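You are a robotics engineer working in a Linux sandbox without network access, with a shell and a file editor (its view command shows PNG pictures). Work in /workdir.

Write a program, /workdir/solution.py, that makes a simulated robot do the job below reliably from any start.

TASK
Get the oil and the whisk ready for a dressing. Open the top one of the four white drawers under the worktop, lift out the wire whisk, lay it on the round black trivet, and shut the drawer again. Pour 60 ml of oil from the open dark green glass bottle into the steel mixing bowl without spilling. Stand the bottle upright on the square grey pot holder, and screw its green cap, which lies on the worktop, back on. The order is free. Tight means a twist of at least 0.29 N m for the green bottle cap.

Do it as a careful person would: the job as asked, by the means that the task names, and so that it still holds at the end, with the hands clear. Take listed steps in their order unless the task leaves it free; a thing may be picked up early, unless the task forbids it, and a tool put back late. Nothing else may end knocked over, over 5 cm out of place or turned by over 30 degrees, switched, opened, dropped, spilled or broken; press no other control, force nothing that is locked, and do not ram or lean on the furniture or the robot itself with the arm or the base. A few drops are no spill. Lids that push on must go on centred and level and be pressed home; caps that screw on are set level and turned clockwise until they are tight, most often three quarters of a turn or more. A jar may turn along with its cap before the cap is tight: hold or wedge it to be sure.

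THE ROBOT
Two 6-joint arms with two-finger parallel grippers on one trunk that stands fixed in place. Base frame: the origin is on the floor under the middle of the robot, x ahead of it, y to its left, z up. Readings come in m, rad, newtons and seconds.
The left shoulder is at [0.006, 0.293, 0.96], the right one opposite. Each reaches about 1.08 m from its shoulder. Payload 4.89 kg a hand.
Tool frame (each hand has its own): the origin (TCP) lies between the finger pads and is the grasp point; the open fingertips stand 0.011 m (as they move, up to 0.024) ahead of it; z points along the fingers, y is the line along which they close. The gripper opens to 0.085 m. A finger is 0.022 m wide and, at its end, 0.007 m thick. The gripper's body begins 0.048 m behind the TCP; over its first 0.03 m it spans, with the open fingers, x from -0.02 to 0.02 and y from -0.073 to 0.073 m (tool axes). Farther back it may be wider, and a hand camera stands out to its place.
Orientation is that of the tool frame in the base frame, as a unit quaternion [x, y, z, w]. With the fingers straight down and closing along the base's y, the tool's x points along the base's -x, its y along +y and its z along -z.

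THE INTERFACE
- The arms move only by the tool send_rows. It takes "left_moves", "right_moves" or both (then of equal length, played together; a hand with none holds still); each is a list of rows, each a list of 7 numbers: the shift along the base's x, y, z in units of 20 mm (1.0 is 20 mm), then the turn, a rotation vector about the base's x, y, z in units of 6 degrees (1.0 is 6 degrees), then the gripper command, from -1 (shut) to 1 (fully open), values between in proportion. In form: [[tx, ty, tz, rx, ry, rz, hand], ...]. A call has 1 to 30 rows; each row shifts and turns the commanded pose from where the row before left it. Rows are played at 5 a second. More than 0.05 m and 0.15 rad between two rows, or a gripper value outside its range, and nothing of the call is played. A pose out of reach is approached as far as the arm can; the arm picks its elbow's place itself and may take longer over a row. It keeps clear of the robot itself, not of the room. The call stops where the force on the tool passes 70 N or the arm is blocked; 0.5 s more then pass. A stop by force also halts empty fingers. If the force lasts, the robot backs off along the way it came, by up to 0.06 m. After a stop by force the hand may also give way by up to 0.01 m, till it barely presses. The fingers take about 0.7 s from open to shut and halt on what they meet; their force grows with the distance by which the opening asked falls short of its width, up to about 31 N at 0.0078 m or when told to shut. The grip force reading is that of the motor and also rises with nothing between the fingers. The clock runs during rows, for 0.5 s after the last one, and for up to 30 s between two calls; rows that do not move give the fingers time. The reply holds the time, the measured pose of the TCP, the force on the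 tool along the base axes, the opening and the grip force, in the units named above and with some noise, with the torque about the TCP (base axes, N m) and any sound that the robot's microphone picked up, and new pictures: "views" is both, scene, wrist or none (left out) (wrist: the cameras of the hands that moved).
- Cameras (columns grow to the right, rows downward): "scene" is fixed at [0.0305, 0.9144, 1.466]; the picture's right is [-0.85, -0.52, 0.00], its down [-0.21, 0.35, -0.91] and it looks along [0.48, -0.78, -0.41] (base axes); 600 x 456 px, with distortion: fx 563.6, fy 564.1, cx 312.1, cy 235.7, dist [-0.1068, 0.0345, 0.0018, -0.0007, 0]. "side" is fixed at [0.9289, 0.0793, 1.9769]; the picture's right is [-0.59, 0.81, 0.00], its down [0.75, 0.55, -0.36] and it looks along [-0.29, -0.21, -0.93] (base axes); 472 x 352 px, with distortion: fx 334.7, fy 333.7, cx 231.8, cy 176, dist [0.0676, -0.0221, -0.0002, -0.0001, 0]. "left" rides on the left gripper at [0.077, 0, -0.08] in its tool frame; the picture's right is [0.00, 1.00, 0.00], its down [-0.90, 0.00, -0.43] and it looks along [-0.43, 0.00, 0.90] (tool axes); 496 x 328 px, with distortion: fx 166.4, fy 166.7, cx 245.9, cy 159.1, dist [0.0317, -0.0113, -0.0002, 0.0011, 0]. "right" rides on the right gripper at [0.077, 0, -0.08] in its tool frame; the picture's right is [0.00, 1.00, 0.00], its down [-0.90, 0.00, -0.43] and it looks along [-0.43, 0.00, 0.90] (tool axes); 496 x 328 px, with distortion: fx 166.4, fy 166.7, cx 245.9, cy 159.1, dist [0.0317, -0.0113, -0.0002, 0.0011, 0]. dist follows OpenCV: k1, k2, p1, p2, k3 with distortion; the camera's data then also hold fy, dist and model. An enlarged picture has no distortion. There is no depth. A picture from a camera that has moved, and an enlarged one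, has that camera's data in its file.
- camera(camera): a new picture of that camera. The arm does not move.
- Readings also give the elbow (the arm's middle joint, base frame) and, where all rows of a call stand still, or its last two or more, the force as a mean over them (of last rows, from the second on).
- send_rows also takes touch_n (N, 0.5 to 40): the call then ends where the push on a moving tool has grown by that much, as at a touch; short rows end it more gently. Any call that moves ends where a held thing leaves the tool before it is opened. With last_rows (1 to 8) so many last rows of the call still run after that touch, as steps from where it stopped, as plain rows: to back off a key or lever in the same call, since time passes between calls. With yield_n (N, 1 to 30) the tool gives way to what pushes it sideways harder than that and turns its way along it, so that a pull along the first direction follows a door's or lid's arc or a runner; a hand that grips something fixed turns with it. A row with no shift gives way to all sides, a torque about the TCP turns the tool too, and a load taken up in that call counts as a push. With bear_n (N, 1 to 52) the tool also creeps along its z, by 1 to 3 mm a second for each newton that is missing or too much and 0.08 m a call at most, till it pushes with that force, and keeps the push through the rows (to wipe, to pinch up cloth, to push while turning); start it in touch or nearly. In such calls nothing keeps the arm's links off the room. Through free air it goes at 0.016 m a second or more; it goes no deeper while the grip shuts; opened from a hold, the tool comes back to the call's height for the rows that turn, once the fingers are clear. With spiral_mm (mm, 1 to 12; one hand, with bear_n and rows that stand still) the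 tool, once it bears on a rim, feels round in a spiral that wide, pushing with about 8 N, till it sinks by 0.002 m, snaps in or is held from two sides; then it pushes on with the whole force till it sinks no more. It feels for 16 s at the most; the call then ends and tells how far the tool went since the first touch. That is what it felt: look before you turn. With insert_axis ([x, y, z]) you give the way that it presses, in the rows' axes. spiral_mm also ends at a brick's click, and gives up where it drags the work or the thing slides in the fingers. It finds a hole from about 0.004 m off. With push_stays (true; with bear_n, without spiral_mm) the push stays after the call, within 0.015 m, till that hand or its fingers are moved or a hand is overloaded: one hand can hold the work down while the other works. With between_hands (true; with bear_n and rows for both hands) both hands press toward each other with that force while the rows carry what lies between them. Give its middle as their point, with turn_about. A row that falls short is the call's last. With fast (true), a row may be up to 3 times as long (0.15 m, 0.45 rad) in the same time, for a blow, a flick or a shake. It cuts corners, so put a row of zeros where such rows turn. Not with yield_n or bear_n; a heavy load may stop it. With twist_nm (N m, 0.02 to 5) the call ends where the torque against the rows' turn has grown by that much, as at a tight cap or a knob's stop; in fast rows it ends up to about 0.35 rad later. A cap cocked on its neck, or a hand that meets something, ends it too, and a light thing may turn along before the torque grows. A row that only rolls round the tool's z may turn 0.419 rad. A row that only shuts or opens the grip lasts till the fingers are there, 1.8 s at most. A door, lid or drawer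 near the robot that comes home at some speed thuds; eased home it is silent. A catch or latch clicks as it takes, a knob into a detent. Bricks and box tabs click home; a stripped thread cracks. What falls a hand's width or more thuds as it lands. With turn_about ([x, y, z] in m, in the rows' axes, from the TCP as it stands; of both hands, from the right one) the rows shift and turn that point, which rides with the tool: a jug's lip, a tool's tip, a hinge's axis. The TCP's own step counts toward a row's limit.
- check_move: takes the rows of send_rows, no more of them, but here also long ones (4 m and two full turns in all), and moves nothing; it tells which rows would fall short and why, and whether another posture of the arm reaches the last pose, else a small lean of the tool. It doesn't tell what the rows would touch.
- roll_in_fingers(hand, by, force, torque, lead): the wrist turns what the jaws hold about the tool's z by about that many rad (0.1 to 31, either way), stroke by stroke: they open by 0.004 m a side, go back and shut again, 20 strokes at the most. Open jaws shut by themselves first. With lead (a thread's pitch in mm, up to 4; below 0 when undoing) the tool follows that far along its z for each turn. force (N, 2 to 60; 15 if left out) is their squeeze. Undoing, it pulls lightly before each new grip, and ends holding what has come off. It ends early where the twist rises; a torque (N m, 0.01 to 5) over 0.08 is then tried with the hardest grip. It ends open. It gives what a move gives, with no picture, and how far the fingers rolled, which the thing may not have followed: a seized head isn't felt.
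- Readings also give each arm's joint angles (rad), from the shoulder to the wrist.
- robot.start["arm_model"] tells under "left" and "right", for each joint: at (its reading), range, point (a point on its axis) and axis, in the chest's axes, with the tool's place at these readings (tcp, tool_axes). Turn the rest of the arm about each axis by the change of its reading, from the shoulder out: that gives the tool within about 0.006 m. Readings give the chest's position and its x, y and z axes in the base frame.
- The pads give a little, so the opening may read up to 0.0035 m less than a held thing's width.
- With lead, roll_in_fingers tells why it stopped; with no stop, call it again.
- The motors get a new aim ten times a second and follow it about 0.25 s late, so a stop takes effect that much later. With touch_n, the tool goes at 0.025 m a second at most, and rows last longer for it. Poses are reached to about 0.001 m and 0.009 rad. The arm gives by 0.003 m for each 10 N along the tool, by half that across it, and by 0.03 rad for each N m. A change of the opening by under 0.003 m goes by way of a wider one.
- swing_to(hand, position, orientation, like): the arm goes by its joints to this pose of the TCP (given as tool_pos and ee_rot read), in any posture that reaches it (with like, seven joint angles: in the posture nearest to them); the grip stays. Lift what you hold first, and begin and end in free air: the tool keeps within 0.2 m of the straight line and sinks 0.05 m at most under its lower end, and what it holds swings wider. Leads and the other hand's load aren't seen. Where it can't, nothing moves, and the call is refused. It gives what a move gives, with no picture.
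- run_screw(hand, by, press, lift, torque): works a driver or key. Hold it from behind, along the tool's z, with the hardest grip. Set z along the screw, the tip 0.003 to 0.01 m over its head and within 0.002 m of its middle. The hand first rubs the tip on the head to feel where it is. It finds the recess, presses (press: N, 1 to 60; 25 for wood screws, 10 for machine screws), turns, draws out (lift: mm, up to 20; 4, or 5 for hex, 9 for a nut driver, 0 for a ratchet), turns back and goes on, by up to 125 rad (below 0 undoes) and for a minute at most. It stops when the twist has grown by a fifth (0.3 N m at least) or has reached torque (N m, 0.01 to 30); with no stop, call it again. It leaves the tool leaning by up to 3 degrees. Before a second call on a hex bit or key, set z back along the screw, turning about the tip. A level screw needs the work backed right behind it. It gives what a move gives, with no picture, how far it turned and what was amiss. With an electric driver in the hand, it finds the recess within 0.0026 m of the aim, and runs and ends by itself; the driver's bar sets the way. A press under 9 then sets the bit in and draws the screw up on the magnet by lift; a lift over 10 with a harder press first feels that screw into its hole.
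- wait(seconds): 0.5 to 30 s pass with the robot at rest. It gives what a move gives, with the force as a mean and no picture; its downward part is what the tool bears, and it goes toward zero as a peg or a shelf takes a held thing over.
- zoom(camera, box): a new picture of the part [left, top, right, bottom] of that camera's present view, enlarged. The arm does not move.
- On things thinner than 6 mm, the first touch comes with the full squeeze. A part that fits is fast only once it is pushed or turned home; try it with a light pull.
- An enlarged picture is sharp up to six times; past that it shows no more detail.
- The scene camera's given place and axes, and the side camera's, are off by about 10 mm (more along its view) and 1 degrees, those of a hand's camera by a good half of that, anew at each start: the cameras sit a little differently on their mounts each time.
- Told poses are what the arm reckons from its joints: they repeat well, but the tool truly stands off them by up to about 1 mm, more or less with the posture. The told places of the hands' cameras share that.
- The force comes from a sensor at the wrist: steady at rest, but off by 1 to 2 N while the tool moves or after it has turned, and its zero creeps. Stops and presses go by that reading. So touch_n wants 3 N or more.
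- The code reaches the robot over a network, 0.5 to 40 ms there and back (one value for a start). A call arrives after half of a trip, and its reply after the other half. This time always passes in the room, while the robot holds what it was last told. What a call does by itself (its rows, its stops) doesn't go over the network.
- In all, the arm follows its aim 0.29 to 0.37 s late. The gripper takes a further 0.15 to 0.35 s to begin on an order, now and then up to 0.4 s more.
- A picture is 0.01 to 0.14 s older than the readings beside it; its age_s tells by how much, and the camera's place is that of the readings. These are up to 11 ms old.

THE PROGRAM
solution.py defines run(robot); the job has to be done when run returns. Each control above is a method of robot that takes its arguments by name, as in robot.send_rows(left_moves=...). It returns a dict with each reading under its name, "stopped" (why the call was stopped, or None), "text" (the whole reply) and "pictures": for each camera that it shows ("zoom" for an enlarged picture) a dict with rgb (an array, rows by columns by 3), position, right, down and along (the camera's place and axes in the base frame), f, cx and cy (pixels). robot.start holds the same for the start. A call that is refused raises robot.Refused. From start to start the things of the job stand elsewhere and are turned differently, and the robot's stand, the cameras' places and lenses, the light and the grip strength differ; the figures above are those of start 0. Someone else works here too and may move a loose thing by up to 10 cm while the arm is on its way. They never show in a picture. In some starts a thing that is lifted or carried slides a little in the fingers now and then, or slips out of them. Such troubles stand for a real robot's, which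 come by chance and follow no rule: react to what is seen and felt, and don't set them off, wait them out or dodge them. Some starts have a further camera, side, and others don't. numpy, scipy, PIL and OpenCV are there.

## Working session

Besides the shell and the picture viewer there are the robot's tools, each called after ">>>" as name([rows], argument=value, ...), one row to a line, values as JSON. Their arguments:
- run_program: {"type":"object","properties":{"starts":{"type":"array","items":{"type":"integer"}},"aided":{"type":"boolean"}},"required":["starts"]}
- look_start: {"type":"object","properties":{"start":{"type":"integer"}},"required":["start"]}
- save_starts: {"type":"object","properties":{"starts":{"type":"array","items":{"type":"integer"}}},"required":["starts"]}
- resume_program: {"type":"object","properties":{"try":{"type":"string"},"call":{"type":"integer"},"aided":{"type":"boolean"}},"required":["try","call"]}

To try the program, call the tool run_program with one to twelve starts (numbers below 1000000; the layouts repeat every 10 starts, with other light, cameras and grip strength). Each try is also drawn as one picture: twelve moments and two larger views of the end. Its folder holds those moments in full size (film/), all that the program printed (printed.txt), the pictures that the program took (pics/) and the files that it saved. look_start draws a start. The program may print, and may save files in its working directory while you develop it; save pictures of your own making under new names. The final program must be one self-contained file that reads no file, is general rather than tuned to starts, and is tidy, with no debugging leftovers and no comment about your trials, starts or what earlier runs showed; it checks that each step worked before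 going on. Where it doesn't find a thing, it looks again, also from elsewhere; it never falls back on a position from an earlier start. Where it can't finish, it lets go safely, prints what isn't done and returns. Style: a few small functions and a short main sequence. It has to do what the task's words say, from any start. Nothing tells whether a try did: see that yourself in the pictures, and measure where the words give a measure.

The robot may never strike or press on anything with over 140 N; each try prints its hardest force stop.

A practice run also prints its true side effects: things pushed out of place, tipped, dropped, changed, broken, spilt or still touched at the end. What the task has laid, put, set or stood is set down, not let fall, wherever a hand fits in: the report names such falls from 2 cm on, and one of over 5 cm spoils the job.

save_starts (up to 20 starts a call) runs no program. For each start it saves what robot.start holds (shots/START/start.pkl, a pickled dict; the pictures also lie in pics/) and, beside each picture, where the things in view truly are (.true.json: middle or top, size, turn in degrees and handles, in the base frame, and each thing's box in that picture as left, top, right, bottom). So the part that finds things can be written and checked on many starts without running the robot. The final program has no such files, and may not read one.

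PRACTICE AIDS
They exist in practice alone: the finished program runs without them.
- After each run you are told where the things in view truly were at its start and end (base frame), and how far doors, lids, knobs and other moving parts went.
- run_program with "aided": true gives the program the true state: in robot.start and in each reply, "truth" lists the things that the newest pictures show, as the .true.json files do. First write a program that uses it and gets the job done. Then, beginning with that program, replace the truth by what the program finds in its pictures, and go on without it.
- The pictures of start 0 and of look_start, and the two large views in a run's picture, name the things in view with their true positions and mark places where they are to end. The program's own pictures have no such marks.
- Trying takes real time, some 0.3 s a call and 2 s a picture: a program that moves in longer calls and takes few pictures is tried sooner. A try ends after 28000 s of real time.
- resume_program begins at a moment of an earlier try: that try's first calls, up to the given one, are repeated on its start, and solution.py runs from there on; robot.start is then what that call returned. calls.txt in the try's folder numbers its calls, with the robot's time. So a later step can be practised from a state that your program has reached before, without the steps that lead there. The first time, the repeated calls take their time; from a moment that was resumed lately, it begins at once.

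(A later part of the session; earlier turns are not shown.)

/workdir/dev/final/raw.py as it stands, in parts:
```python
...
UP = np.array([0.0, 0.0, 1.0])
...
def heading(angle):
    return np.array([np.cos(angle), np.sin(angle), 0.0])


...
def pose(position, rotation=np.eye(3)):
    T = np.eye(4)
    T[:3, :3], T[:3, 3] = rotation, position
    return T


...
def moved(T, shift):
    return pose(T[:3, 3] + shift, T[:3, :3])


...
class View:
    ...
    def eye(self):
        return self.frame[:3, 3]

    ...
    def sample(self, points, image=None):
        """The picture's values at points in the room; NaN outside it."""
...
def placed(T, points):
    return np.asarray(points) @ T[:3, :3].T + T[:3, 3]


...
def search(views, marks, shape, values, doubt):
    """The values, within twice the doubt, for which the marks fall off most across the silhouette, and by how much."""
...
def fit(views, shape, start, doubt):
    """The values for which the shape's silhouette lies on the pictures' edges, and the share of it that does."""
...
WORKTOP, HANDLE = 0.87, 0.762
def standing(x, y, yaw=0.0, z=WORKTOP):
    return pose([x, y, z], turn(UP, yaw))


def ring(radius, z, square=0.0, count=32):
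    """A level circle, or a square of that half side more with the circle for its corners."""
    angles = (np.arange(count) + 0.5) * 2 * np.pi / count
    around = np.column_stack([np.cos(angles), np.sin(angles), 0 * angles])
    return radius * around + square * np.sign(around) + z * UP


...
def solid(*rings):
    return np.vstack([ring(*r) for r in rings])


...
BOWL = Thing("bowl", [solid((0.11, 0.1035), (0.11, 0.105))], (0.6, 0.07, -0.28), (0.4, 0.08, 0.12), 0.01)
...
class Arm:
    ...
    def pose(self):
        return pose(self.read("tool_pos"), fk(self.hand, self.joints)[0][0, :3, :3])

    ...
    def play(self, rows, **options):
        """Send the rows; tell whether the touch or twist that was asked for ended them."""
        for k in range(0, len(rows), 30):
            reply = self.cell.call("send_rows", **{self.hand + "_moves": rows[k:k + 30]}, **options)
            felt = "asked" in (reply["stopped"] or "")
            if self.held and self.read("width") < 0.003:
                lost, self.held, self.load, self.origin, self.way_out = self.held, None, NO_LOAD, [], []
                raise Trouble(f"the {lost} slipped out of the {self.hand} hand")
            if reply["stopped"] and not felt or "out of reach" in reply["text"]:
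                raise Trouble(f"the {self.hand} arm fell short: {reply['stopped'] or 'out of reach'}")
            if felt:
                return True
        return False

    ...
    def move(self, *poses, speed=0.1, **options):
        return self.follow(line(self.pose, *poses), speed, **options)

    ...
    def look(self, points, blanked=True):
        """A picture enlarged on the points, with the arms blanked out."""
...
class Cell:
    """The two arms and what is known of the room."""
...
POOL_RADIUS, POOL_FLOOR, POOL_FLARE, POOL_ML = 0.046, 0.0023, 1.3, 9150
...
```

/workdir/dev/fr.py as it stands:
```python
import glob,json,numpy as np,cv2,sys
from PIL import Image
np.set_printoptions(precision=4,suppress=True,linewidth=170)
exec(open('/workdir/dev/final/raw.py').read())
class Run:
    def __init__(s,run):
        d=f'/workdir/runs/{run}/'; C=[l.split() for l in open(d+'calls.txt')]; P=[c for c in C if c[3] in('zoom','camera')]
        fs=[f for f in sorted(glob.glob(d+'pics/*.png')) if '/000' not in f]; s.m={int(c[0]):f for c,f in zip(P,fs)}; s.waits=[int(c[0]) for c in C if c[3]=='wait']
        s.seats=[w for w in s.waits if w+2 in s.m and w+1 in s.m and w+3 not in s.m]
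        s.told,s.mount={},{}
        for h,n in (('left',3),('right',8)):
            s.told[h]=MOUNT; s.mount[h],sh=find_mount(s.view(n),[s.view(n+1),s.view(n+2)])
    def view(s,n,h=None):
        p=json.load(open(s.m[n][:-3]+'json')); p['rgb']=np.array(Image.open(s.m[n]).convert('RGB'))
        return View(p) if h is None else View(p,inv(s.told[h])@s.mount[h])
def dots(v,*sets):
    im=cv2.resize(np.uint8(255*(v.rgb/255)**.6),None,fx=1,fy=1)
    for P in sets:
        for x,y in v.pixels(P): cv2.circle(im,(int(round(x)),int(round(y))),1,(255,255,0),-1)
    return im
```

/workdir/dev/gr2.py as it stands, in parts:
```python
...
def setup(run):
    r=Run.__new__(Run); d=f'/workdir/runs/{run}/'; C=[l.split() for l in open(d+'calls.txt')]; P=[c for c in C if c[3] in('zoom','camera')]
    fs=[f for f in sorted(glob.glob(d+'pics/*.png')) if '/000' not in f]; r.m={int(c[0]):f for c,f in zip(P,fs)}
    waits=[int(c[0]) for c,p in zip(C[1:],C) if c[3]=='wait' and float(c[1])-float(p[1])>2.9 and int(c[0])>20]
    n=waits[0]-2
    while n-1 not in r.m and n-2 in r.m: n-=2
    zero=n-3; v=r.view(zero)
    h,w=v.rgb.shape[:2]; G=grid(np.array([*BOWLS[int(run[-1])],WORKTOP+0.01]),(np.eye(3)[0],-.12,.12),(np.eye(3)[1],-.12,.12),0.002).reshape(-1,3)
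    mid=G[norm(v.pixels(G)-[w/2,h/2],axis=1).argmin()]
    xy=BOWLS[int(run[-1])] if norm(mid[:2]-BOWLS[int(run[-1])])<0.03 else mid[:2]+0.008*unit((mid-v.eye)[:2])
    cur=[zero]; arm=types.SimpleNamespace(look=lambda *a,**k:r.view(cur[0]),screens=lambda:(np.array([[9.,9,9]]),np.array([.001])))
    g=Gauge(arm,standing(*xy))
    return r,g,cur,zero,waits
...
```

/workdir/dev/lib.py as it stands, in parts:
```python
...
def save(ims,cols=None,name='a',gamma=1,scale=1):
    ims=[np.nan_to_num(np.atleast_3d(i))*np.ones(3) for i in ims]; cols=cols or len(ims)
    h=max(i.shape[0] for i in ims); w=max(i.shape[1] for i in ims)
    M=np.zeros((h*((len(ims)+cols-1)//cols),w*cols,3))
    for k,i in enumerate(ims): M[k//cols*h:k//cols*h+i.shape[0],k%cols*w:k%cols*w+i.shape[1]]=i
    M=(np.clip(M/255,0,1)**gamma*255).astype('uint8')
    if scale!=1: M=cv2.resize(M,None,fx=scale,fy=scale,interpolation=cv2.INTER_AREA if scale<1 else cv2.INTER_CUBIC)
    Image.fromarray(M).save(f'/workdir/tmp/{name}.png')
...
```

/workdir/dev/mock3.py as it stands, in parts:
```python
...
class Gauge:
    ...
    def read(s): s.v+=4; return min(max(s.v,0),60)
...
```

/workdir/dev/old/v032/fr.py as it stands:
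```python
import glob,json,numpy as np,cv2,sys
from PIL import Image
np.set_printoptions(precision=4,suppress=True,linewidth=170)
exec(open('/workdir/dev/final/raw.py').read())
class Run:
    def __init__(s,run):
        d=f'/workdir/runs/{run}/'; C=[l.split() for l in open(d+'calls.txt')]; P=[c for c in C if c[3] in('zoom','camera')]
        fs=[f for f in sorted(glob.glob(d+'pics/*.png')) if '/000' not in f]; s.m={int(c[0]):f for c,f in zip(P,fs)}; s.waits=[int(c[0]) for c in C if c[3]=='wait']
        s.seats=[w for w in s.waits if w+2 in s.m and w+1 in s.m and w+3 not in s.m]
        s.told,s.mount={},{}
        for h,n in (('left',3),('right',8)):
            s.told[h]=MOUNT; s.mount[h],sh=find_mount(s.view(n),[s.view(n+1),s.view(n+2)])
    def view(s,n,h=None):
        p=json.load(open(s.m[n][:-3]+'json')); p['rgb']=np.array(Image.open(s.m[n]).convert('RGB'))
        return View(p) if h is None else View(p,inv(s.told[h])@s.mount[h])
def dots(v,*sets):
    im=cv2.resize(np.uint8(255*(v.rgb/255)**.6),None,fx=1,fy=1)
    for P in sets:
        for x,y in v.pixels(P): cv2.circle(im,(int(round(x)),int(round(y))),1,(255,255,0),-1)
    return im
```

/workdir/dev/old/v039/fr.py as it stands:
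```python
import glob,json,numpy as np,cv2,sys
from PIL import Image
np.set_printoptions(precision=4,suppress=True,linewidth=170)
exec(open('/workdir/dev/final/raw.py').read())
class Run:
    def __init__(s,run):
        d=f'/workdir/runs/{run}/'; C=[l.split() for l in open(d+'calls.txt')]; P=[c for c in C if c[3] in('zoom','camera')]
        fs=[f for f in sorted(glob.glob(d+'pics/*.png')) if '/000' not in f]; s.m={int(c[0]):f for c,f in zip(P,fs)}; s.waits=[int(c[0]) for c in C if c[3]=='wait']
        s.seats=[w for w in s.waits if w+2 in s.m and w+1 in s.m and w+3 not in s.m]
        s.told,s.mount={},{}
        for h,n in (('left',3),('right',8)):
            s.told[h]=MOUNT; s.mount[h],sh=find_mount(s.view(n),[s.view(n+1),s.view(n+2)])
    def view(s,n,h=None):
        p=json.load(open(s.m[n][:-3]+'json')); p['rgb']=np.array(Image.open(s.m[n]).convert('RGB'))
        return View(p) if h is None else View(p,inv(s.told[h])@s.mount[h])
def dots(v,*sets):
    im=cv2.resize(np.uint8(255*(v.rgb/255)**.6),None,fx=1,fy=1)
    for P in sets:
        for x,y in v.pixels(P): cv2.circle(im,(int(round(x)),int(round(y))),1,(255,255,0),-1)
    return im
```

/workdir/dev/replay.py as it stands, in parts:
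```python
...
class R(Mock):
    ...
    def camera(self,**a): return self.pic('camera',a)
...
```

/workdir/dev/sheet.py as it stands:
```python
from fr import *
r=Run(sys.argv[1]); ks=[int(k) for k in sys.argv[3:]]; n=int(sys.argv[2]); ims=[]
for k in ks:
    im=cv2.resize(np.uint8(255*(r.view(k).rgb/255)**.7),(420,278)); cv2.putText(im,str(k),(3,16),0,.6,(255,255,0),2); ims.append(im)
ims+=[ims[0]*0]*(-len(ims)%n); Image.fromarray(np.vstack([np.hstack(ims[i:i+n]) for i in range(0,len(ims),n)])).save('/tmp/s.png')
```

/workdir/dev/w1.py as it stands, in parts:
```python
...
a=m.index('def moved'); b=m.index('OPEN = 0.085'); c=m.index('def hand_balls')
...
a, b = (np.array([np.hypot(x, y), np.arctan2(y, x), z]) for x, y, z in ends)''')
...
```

View /tmp/s.png

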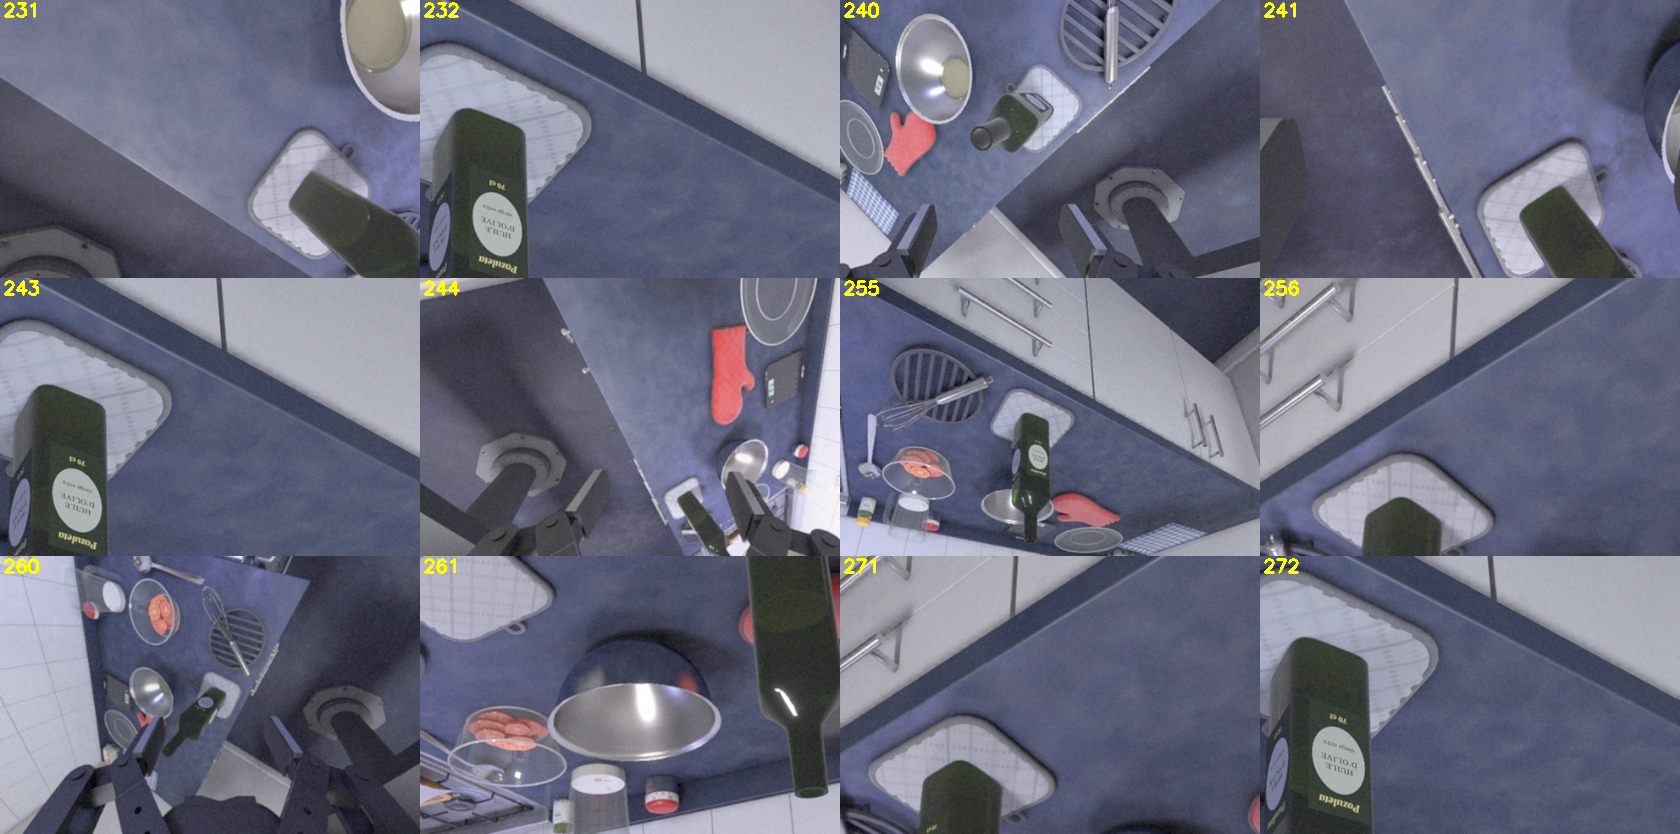

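```bash
cd /workdir/dev; sed -i "s|sorted(glob.glob(d+'pics/\*.png'))|sorted(glob.glob(d+'pics/*.png'),key=lambda f:int(f.split('/')[-1].split('_')[0]))|" fr.py gr.py gr2.py; python3 sheet.py 041_start192 4 216 217 219 220 230 231 240 241 243 244 255 256 260 261 271 272
```

```text
(no output)
```

View /tmp/s.png

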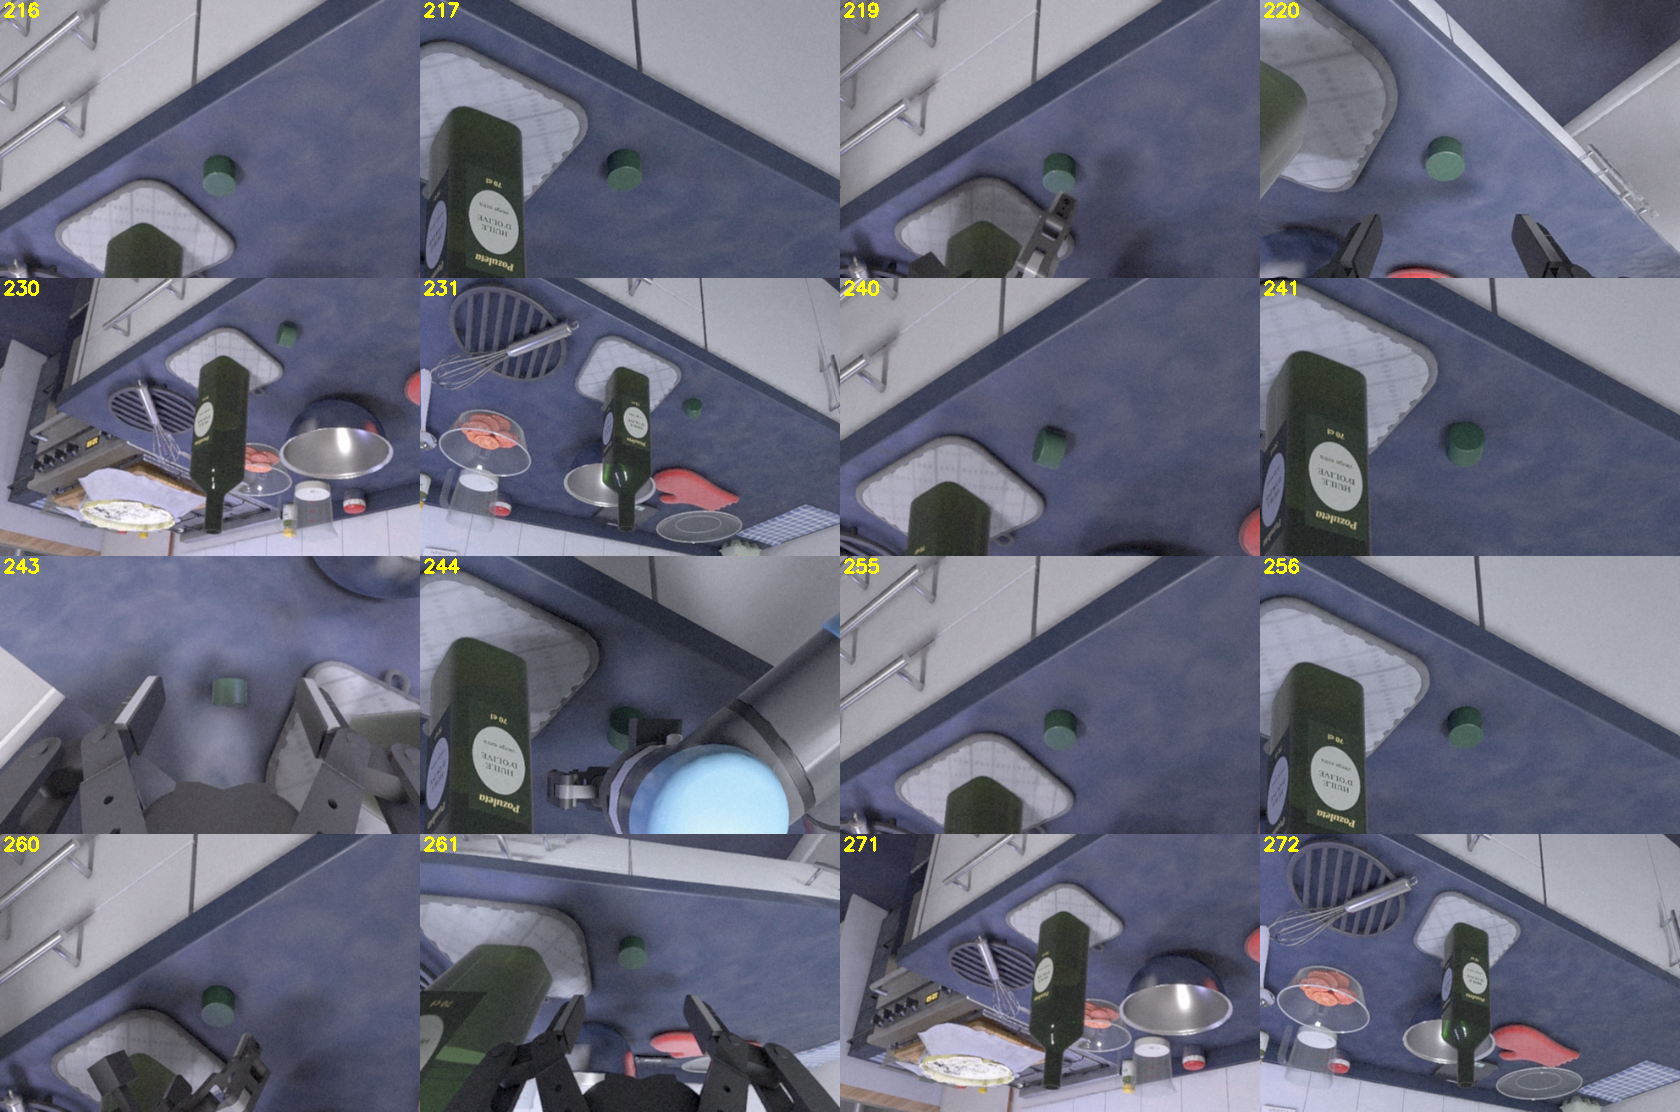

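```bash
cd /workdir/runs; for d in 0{09,10,11,12,14,15,16,17,18,22,23,25,26,27,32,39,41}_*; do t=$(cat $d/printed.txt $d/log.txt 2>/dev/null | grep -v "^TROUBLE\|^Not" | grep -o "the [a-z]* slipped out of the [a-z]*\|bottle has slid\|the [a-z ]* isn't where" | sed 's/the //g; s/ slipped out of /-/' | tr '\n' ','); [ -n "$t" ] && echo "$d $t"; done; ls -d 0{09,10,11,12,14,15,16,17,18,22,23,25,26,27,32,39,41}_*2 | tr '\n' ' '
```

```text
010_start23 bottle isn't where,bottle isn't where,
011_start30 pot holder isn't where,
011_start34 pot holder isn't where,pot holder isn't where,
011_start35 whisk isn't where,whisk isn't where,bottle isn't where,
011_start36 whisk-right,whisk-right,bowl isn't where,bowl isn't where,
011_start38 whisk isn't where,whisk isn't where,pot holder isn't where,
011_start42 pot holder isn't where,bottle isn't where,
012_start43 whisk-right,
012_start44 bowl isn't where,bowl isn't where,bowl isn't where,bowl isn't where,bowl isn't where,
012_start47 cap-left,
015_start76 whisk-right,
016_start71 whisk-left,
016_start82 whisk-right,
016_start84 whisk-left,
016_start85 bottle has slid,
018_start102 cap-right,
018_start103 whisk-right,
022_start5 cap-left,
022_start7 cap-left,
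025_start133 bottle has slid,
026_start141 whisk-left,whisk-left,
026_start142 cap-right,cap-right,
032_start175 cap-left,
032_start176 whisk-right,
032_start177 cap-left,cap-right,cap-left,
039_start182 bottle has slid,cap-right,cap-right,
041_start191 whisk-left,
041_start192 cap-right,cap-right,
009_start2 009_start22 010_start32 011_start42 012_start52 014_start62 015_start72 016_start82 016_start92 018_start102 022_start2 023_start122 025_start132 026_start142 026_start152 027_start162 032_start172 039_start182 041_start192 ls: cannot access '017_*2': No such file or directory
```

```bash
cd /workdir/dev; for f in e8 e9 e10 e11; do echo "## $f"; grep -v "^$" $f.py | cut -c1-170 | head -24; done; grep -h -B6 "cap slipped" ../runs/012_start47/log.txt ../runs/018_start102/log.txt | cut -c1-220 | head -30
```

```text
## e8
def run(robot):
    robot.start["pictures"] = {h: robot.camera(camera=h)["pictures"][h] for h in ("left", "right")}
    cell = Cell(robot)
    arm = cell.arms[0]
    arm.opening = 0
    G = arm.pose
    arm.picture()
    for dz, tilt in ((0.012, 0), (0.035, 0), (0.06, 0), (0.01, 0.12), (0.01, -0.12)):
        arm.grip(OPEN); arm.move(moved(turned(G, G[:3, 3], G[:3, 1], tilt), dz * UP)); arm.grip(0); arm.picture()
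    arm.grip(OPEN); arm.move(G); arm.grip(0)
    arm.move(moved(G, 0.1 * UP)); arm.picture()
    arm.move(moved(turned(G, G[:3, 3], UP, 0.6), [0.2, 0.05, 0.15])); arm.picture()
## e9
def run(robot):
    cell = Cell(robot)
    survey(cell)
    stand_bottle(cell)
    rng = np.random.default_rng()
    try:
      for k in range(4):
        _, arm, pitch, grip = ranked(cap_picks(cell, cell.places[BOTTLE]))[0]
        take_cap(cell, arm, grip)
        h = rng.uniform(0.12, 0.22)
        for _ in range(300):
            G = moved(arm.origin[0], h * UP + 0.03 * cell.front[:3, 0]); G = turned(G, G[:3, 3], heading(rng.uniform(0, 7)), rng.uniform(0.1, 0.4))
            if arm.ease([G]) > 0.02: break
        arm.go(G)
        arm.opening, arm.held, arm.load, arm.origin, arm.way_out = 0.06, None, NO_LOAD, [], []
        arm.play([arm.row()] * 7)
        arm.park()
        log("DROP")
        right_cap(cell)
        print(k, "ok")
    except Trouble as t:
        print(k, t); log("TROUBLE", t)
## e10
def resumed(robot):
    robot.start["pictures"] = {h: robot.camera(camera=h)["pictures"][h] for h in ("left", "right")}
    cell = Cell(robot); arm = cell.arms[0]
    arm.mount = pose(MOUNT[:3, 3] + [0.005124, 0.005845, -0.004183], turn([0.0102, 0.0002, -0.0022], 1) @ MOUNT[:3, :3])
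    arm.opening = arm.other.opening = 0; arm.held = "cap"; arm.hold = pinch(0.012 * UP, 0, 0, np.radians(56))
    cell.put(BOTTLE, standing(0.756, -0.082, 0, WORKTOP + HOLDER_HEIGHT))
    return cell, arm
def run(robot):
    cell, arm = resumed(robot)
    cap, lean, mouth = see_cap_and_mouth(cell, arm)
    on_rim = moved(arm.pose, mouth - cap); a = unit(arm.pose[:3, 2] * [1, 1, 0]); b = np.cross(UP, a)
    print("cap in tool", placed(inv(arm.pose), cap), "aim", mouth - cap, lean)
    for v in (-2, -1, 0, 1, 2):
        row = []
        for u in range(-5, 4):
            T = moved(on_rim, (u * a + v * b) / 1000)
            arm.move(moved(arm.pose, (0.004 + (on_rim - arm.pose)[2, 3]) * UP), moved(T, 0.004 * UP), speed=0.03)
            felt = arm.move(moved(T, -0.006 * UP), speed=0.008, touch_n=4)
            row.append("%s%4.1f/%2.0fN" % (" " if felt else "*", 1000 * (on_rim - arm.pose)[2, 3], arm.read("force")[2]))
        print(v, *row)
## e11
def resumed(robot):
    robot.start["pictures"] = {h: robot.camera(camera=h)["pictures"][h] for h in ("left", "right")}
    cell = Cell(robot); arm = cell.arms[0]
    arm.mount = pose(MOUNT[:3, 3] + [0.005124, 0.005845, -0.004183], turn([0.0102, 0.0002, -0.0022], 1) @ MOUNT[:3, :3])
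    arm.opening = arm.other.opening = 0; arm.held = "cap"; arm.hold = pinch(0.012 * UP, 0, 0, np.radians(56))
    cell.put(BOTTLE, standing(0.756, -0.082, 0, WORKTOP + HOLDER_HEIGHT))
    return cell, arm
def run(robot):
    cell, arm = resumed(robot)
    axis = seat_cap(cell, arm)
    print("seated", axis)
    print("turned", screw_cap(arm, axis, AZIMUTHS[4]))
#199 zoom right [221  73 303 128]
cap 2 0.55 0.74 [ 0.6636  0.3251 -0.0874] 0.45
#200 225.9 send l 14 [0.6632, 0.3333, 0.8974] [-0.6, 0.2, 0.2] [-0.02, -0.07, 0.05] 0.0553 
#201 227.4 send l 1 [0.6632, 0.3334, 0.8975] [-0.2, 0.5, 0.4] [-0.06, -0.03, 0.05] 0.0331 
#202 229.1 send l 5 [0.6627, 0.3333, 0.9474] [-0.5, 0.5, 0.0] [-0.07, -0.06, 0.01] 0.0331 
#203 231.9 send l 30 [0.8051, 0.3477, 1.0889] [-0.2, 1.1, -0.2] [-0.15, -0.04, -0.05] 0.0 stopped in row 11 (left hand): the held thing left the tool; the commanded pose is now the measured one heard: thud stopped in row
TROUBLE the cap slipped out of the left hand
--
#219 zoom right [ 41   0 450 269]
cap 2 0.36 0.66 [ 0.7494  0.0102 -0.1372] 0.23
#220 290.4 send r 14 [0.7448, 0.0124, 0.8965] [0.3, 0.1, -0.2] [-0.02, 0.01, -0.01] 0.0552 
#221 292.6 send r 1 [0.7448, 0.0124, 0.8965] [0.5, -0.1, 0.2] [0.02, 0.06, -0.01] 0.0332 
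#222 294.3 send r 5 [0.7446, 0.0124, 0.948] [0.6, -0.1, -0.6] [0.0, 0.08, -0.02] 0.0332 
#223 300.3 send r 30 [0.761, -0.0666, 1.2847] [-0.3, 3.1, 0.4] [-0.44, 0.03, -0.1] 0.0 stopped in row 26 (right hand): the held thing left the tool; the commanded pose is now the measured one heard: thud, thud stopped in
TROUBLE the cap slipped out of the right hand
```

```bash
cd /workdir/dev; cat > e18.py <<'E'


def run(robot):
    robot.start["pictures"] = {h: robot.camera(camera=h)["pictures"][h] for h in ("left", "right")}
    cell = Cell(robot); arm = cell.arms[1]; arm.opening = 0; ims = []
    for k in range(6):
        p = arm.pose[:3, 3] + solid((0.03, -0.03), (0.03, 0.02))
        ims.append(np.vstack([cv2.resize(np.uint8(255 * (a.look(p, blanked=False).rgb / 255) ** .6), (330, 220)) for a in (arm, arm.other)]))
        print(k, cell.state["time_s"], arm.read("tool_pos"), arm.read("width"), arm.read("finger_force"), cell.state["stopped"])
        try:
            arm.move(moved(arm.pose, 0.05 * UP + 0.01 * heading(-0.8)))
        except Trouble as t:
            print(t)
    cv2.imwrite("creep.png", np.hstack(ims)[..., ::-1])
E
./mk main0 e18
```

```text
(no output)
```

>>> resume_program(try="041_start192", call=264)

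```text
start 192: the program ran to its end; ended at 354 s after 20 calls; force stops 0; side effects: olive oil/cap is still touched; picture: runs/042_start192/film.png
truly, at the start (base frame, m): top worktop drawer middle [0.918, -0.247, 0.746], slid to 0.0 (shut 0.0, open 0.475); trivet middle [0.799, -0.339, 0.879], turned 3.0 degrees; olive oil bottle middle [0.881, 0.206, 1.016], turned 70.0 degrees; steel mixing bowl middle [1.02, -0.05, 0.922], turned -90.0 degrees; pot holder middle [0.8, -0.13, 0.876], turned -90.0 degrees
truly, at the end (base frame, m): top worktop drawer middle [0.918, -0.247, 0.746], slid to 0.0 (shut 0.0, open 0.475); whisk middle [0.817, -0.348, 0.913], turned -40.0 degrees; trivet middle [0.799, -0.339, 0.879], turned 3.0 degrees; olive oil bottle middle [0.786, -0.128, 1.026], turned 3.0 degrees; steel mixing bowl middle [1.02, -0.05, 0.922], turned -90.0 degrees; pot holder middle [0.8, -0.13, 0.876], turned -90.0 degrees; green bottle cap middle [0.795, -0.035, 1.231], turned 80.0 degrees
truly, parts that move: top worktop drawer slides from 0 (shut) to 475 (open) mm: 0 at the start, 0 to 462.7 on the way, 0 at the end; second worktop drawer slides from 0 (shut) to 475 (open) mm: 0 at the start, 0 to 0 on the way, 0 at the end; oven temperature dial turns from 0 (shut) to 280 (open) degrees: 0 at the start, 0 to 0 on the way, 0 at the end; third worktop drawer slides from 0 (shut) to 475 (open) mm: 0 at the start, 0 to 0 on the way, 0 at the end; oven timer dial turns from 0 (shut) to 300 (open) degrees: 0 at the start, 0 to 0 on the way, 0 at the end; kitchen scale tare button slides from 0 (shut) to 2 (open) mm: -0 at the start, -0 to -0 on the way, -0 at the end
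0 345.5 [0.7478 0.007  0.9483] 0.0327 38.7 None
1 347.0 [0.7547 0.0002 0.9979] 0.0327 39.0 None
2 348.5 [ 0.7617 -0.0068  1.0478] 0.0327 38.7 None
3 350.0 [ 0.7687 -0.0141  1.0973] 0.0327 38.7 None
4 351.5 [ 0.7759 -0.0215  1.1477] 0.0327 39.6 None
5 353.0 [ 0.7826 -0.0291  1.1971] 0.0327 38.7 None
```

```bash
cd /workdir/dev; cp final/raw.py ../solution.py; ls -d ../runs/042*; cp ../runs/042*/creep.png /tmp/s.png
```

```text
../runs/042_start192
```

View /tmp/s.png

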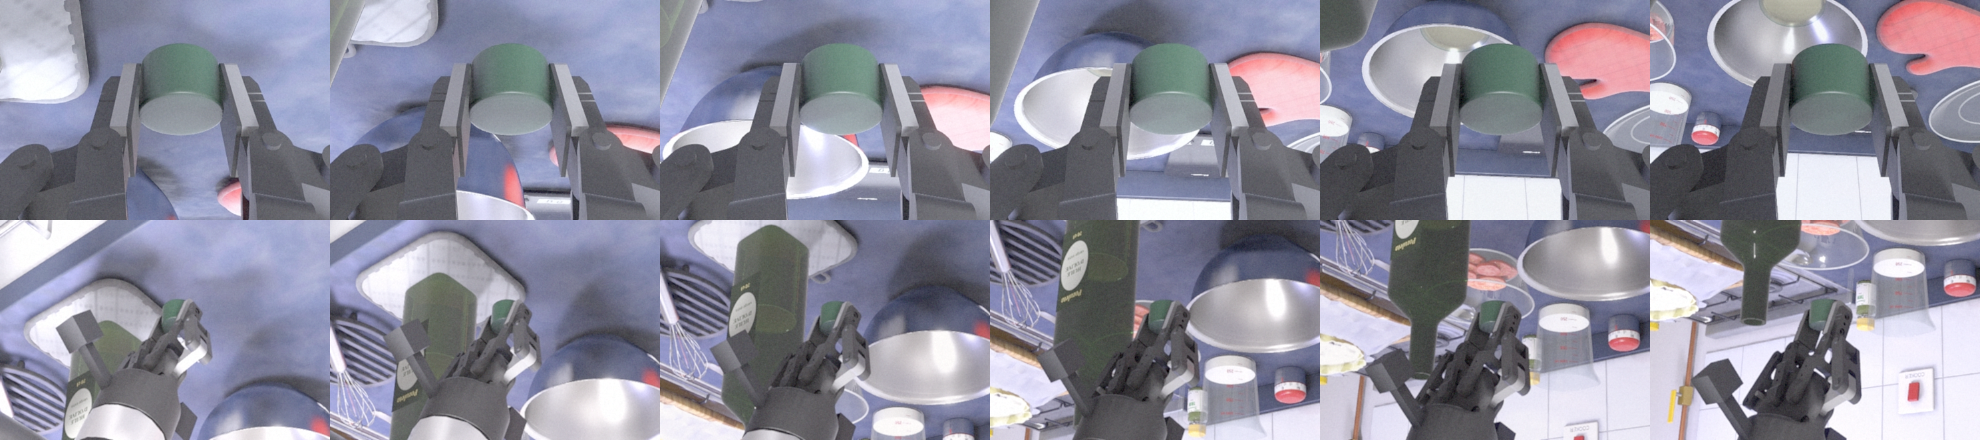

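```bash
cd /workdir/dev; awk '$1>55 && $1<100{printf "%s:%s:%s ",$1,$2,substr($4,1,1)}' ../runs/041_start196/calls.txt; echo; awk '$1>100 && $1<150{printf "%s:%s:%s ",$1,$2,substr($4,1,1)}' ../runs/041_start198/calls.txt
```

```text
56:61.3:s 57:63.2:s 58:66.9:s 59:73.6:s 60:75.5:s 61:75.5:z 62:79.7:s 63:80.9:s 64:82.4:s 65:86.5:s 66:88.0:s 67:88.0:z 68:88.6:z 69:90.3:s 70:91.3:s 71:92.4:s 72:93.5:s 73:93.5:z 74:93.5:z 75:94.0:z 76:94.0:z 77:96.9:s 78:96.9:z 79:100.2:s 80:103.3:s 81:103.3:z 82:107.0:s 83:109.6:s 84:109.6:z 85:112.5:s 86:115.2:s 87:115.2:z 88:118.5:s 89:121.2:s 90:121.2:z 91:124.5:s 92:129.0:s 93:129.0:z 94:134.0:s 95:135.9:s 96:137.0:s 97:138.1:s 98:139.2:s 99:139.2:z 
101:146.3:s 102:148.4:s 103:150.1:s 104:150.1:z 105:151.6:s 106:151.6:z 107:157.0:s 108:157.0:z 109:157.3:z 110:158.8:s 111:162.8:s 112:164.0:s 113:165.7:s 114:169.4:s 115:169.4:z 116:169.4:z 117:173.1:s 118:173.1:z 119:173.2:c 120:174.9:s 121:174.9:z 122:174.9:c 123:179.9:s 124:182.1:s 125:184.4:s 126:184.4:z 127:185.9:s 128:185.9:z 129:188.7:s 130:188.7:z 131:194.0:s 132:194.0:z 133:199.9:s 134:200.0:z 135:200.1:z 136:200.1:z 137:205.8:s 138:209.7:s 139:211.7:s 140:211.7:z 141:212.1:z 142:216.8:s 143:216.8:z 144:220.5:s 145:220.5:z 146:226.3:s 147:226.3:z 148:226.3:z 149:226.4:z 
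```

```bash
cd /workdir/dev; python3 sheet.py 041_start196 3 61 67 68; cp /tmp/s.png /tmp/s1.png; python3 sheet.py 041_start198 3 135 136 148; python3 -c "
from PIL import Image; import numpy as np
Image.fromarray(np.vstack([np.array(Image.open(f)) for f in ('/tmp/s1.png','/tmp/s.png')])).save('/tmp/s.png')"; sed -n '/^def tints/,/^$/p' final/raw.py; sed -n '/^def worktop_grid/,/^$/p' final/raw.py; grep -n "^WHISK_PROFILE" -A3 final/raw.py
```

```text
def tints(view, F):
    """Lightness, redness and blueness, each against that of the bare blue worktop, whose sheen changes smoothly."""
    logs = np.log(blur(view.rgb, 0.7) + 8) @ np.array([[1, 1, 1], [3, -3, 0], [0, -3, 3]]).T / 3
    y, x = np.indices(logs.shape[:2]) / len(logs) - 0.6
    terms = np.dstack([x ** 0, x, y, x * x, x * y, y * y])
    samples = view.sample(worktop_grid(F)[:40], np.dstack([logs, terms]))
    values, A = np.hsplit(samples[np.isfinite(samples[..., 0])], [3])
    if len(values) < 50:
        return logs * np.nan
    bare = np.median(values[values[:, 2] >= np.median(values[:, 2])], 0)
    for _ in range(4):
        trust = np.exp(-0.5 * np.sum(((values - bare) / [0.25, 0.06, 0.1]) ** 2, 1)) + 1e-9
        stiffness = 3e-4 * trust.sum() * np.diag([0, 1, 1, 1, 1, 1])
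        sheen = np.linalg.solve(A.T * trust @ A + stiffness, A.T * trust @ values)
        bare = A @ sheen
    return logs - np.clip(terms @ sheen, *np.percentile(bare[trust >= trust.max() / 2], [3, 97], axis=0))

def worktop_grid(F):
    return placed(F, grid(WORKTOP * UP, ([1, 0, 0], 0.02, 0.7), ([0, 1, 0], -0.25, 1.0), 0.01))

582:WHISK_PROFILE = np.array([[-0.135, 0.01], [-0.02, 0.01], [-0.018, 0.006], [0.06, 0.023], [0.098, 0.028],
583-                          [0.125, 0.022], [0.143, 0.008]])
584-
585-
```

View /tmp/s.png

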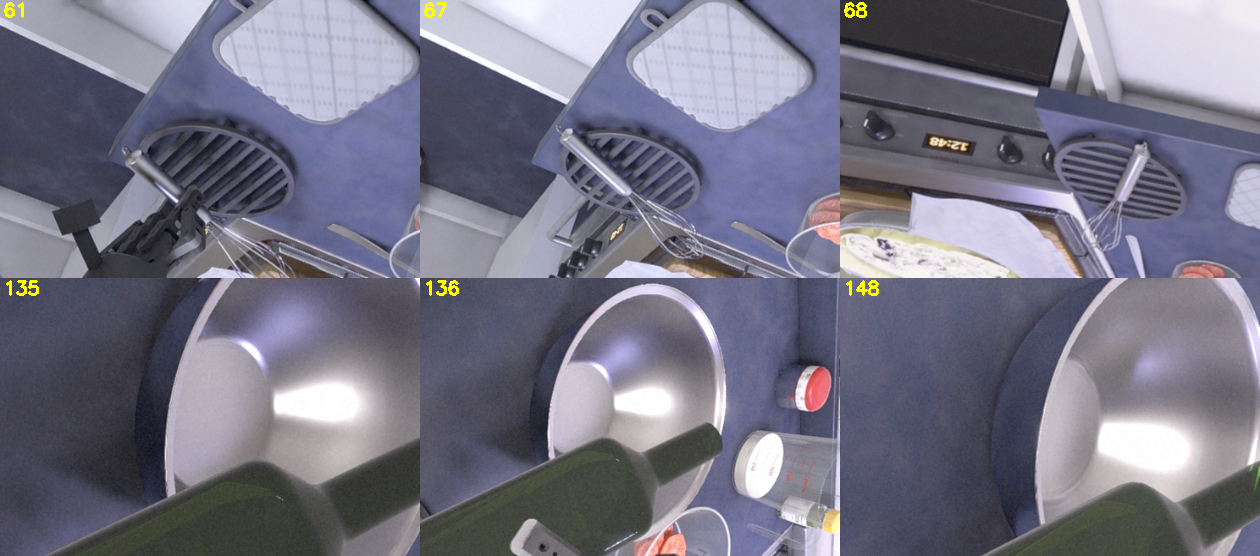

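```bash
cd /workdir/dev; sed -n '/^def search/,/^def fit/p' final/raw.py; cat > h1.py <<'E'
from fr import *
r=Run('041_start198'); rim=lambda x:[placed(standing(*x),BOWL.corners)]
vs=[r.view(k,'left') for k in (134,135,136)]
x,_=search(vs[:1],[vs[0].light],rim,[.969,-.24],[.01,.01]); print(x)
for v in vs: print(v.focal,fit([v],rim,x,[.004,.004]))
x,sh=fit(vs[1:],rim,x,[.002,.002]); print(x,sh)
for rad in (1,2,3,4):
    print(rad,[ '%.1f/%.2f'%(1000*norm(a-x),s) for a,s in (fit(vs[1:],rim,x+rad/1000*heading(t)[:2],[.002,.002]) for t in np.arange(8)*np.pi/4)])
    print(rad,[ '%.1f/%.2f'%(1000*norm(a-x),s) for a,s in (fit(vs[1:],rim,search(vs[1:],[v.light for v in vs[1:]],rim,x+rad/1000*heading(t)[:2],[.004,.004])[0],[.002,.002]) for t in np.arange(8)*np.pi/4)])
E
python3 h1.py
```

```text
def search(views, marks, shape, values, doubt):
    """The values, within twice the doubt, for which the marks fall off most across the silhouette, and by how much."""
    rng = np.random.default_rng(0)
    for spread in (2, 0.7, 0.2):
        tries, falls = rng.uniform(-spread, spread, (1200, len(values))), [np.zeros((1200, 1))]
        for view, mark in zip(views, marks):
            pixels, normals, shifts = traced(view, shape, np.array(values), doubt)
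            if len(pixels):
                width = 1 + 0.05 * spread * norm(shifts) / len(pixels) ** 0.5
                slopes = np.dstack(np.gradient(blur(np.nan_to_num(mark), width))[::-1])
                at = (pixels + np.moveaxis(shifts @ tries.T, 2, 0)).astype(np.float32)
                slopes = cv2.remap(slopes, at, None, cv2.INTER_LINEAR)
                falls.append(np.tanh(-5 * width * np.einsum("tni,ni->tn", slopes, normals)))
        scores = np.hstack(falls).mean(1)
        values = values + doubt * tries[scores.argmax()]
    return values, scores.max()


def fit(views, shape, start, doubt):
[ 0.9726 -0.2427]
[267.3 267.3] (array([ 0.9726, -0.2416]), np.float64(0.7064262772162344))
[907.3 907.3] (array([ 0.9715, -0.2416]), np.float64(0.7581476500664635))
[556.7 556.7] (array([ 0.9729, -0.2421]), np.float64(0.6206807072957357))
[ 0.9724 -0.2416] 0.6480358819832507
1 ['0.2/0.62', '0.2/0.61', '0.3/0.59', '0.3/0.59', '0.4/0.58', '0.3/0.59', '0.1/0.64', '0.1/0.64']
1 ['0.2/0.61', '0.2/0.61', '0.2/0.61', '0.2/0.61', '0.2/0.62', '0.2/0.62', '0.2/0.62', '0.2/0.62']
2 ['0.1/0.65', '0.2/0.62', '0.3/0.60', '0.4/0.58', '0.5/0.57', '0.6/0.55', '0.6/0.62', '0.3/0.64']
2 ['0.2/0.61', '0.2/0.62', '0.2/0.61', '0.2/0.62', '0.2/0.62', '0.2/0.62', '0.2/0.61', '0.2/0.61']
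3 ['0.1/0.66', '0.1/0.65', '0.2/0.64', '0.5/0.55', '0.9/0.55', '2.4/0.33', '3.9/0.44', '0.6/0.60']
3 ['0.2/0.62', '0.2/0.61', '0.2/0.62', '0.2/0.62', '0.2/0.62', '0.2/0.61', '0.2/0.62', '0.2/0.61']
4 ['0.4/0.65', '1.1/0.47', '2.6/0.30', '1.8/0.69', '1.8/0.64', '3.6/0.36', '4.8/0.58', '4.6/0.41']
4 ['0.2/0.62', '0.2/0.62', '0.2/0.61', '0.2/0.61', '0.2/0.62', '0.2/0.62', '0.2/0.62', '0.2/0.61']
```

```bash
cd /workdir/dev; sed -n '/^def traced/,/^def search/p' final/raw.py; cat >> h1.py <<'E'
view=vs[1]; middle,floor=standing(*x)[:3,3],ring(POOL_RADIUS,POOL_FLOOR,count=240)
at_rim = floor + (view.eye - middle - floor) * (0.105 - POOL_FLOOR) / (view.eye[2] - WORKTOP - POOL_FLOOR)
f=floor[norm(at_rim[:,:2],axis=1)<0.102]; print(len(f),view.sample(middle+f*[.9,.9,1])[::8,2].round())
ims=[]
for v in vs: ims.append(dots(v,placed(standing(*x),ring(.11,.105,count=60))))
Image.fromarray(np.hstack([cv2.resize(i,(620,410)) for i in ims])).save('/tmp/s.png')
E
python3 h1.py | tail -1
```

```text
def traced(view, shape, values, doubt):
    """The visible silhouette: its pixels, its normals and how the pixels shift with each value."""
    parts = shape(values)
    weights, normals = outline(view, parts)
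    seen = view.shows(weights @ np.vstack(parts))
    nudged = [np.vstack(shape(values + 0.01 * step)) for step in [0, *np.diag(doubt)]]
    pixels, *others = (view.pixels(weights[seen] @ corners) for corners in nudged)
    return pixels, normals[seen], 100 * np.stack(others - pixels, -1)


def search(views, marks, shape, values, doubt):
153 [147. 149. 159. 154. 134.  88.  42.  36.  41.  86.  94.  93.  94. 106. 114. 118. 124. 135. 148. 150.]
```

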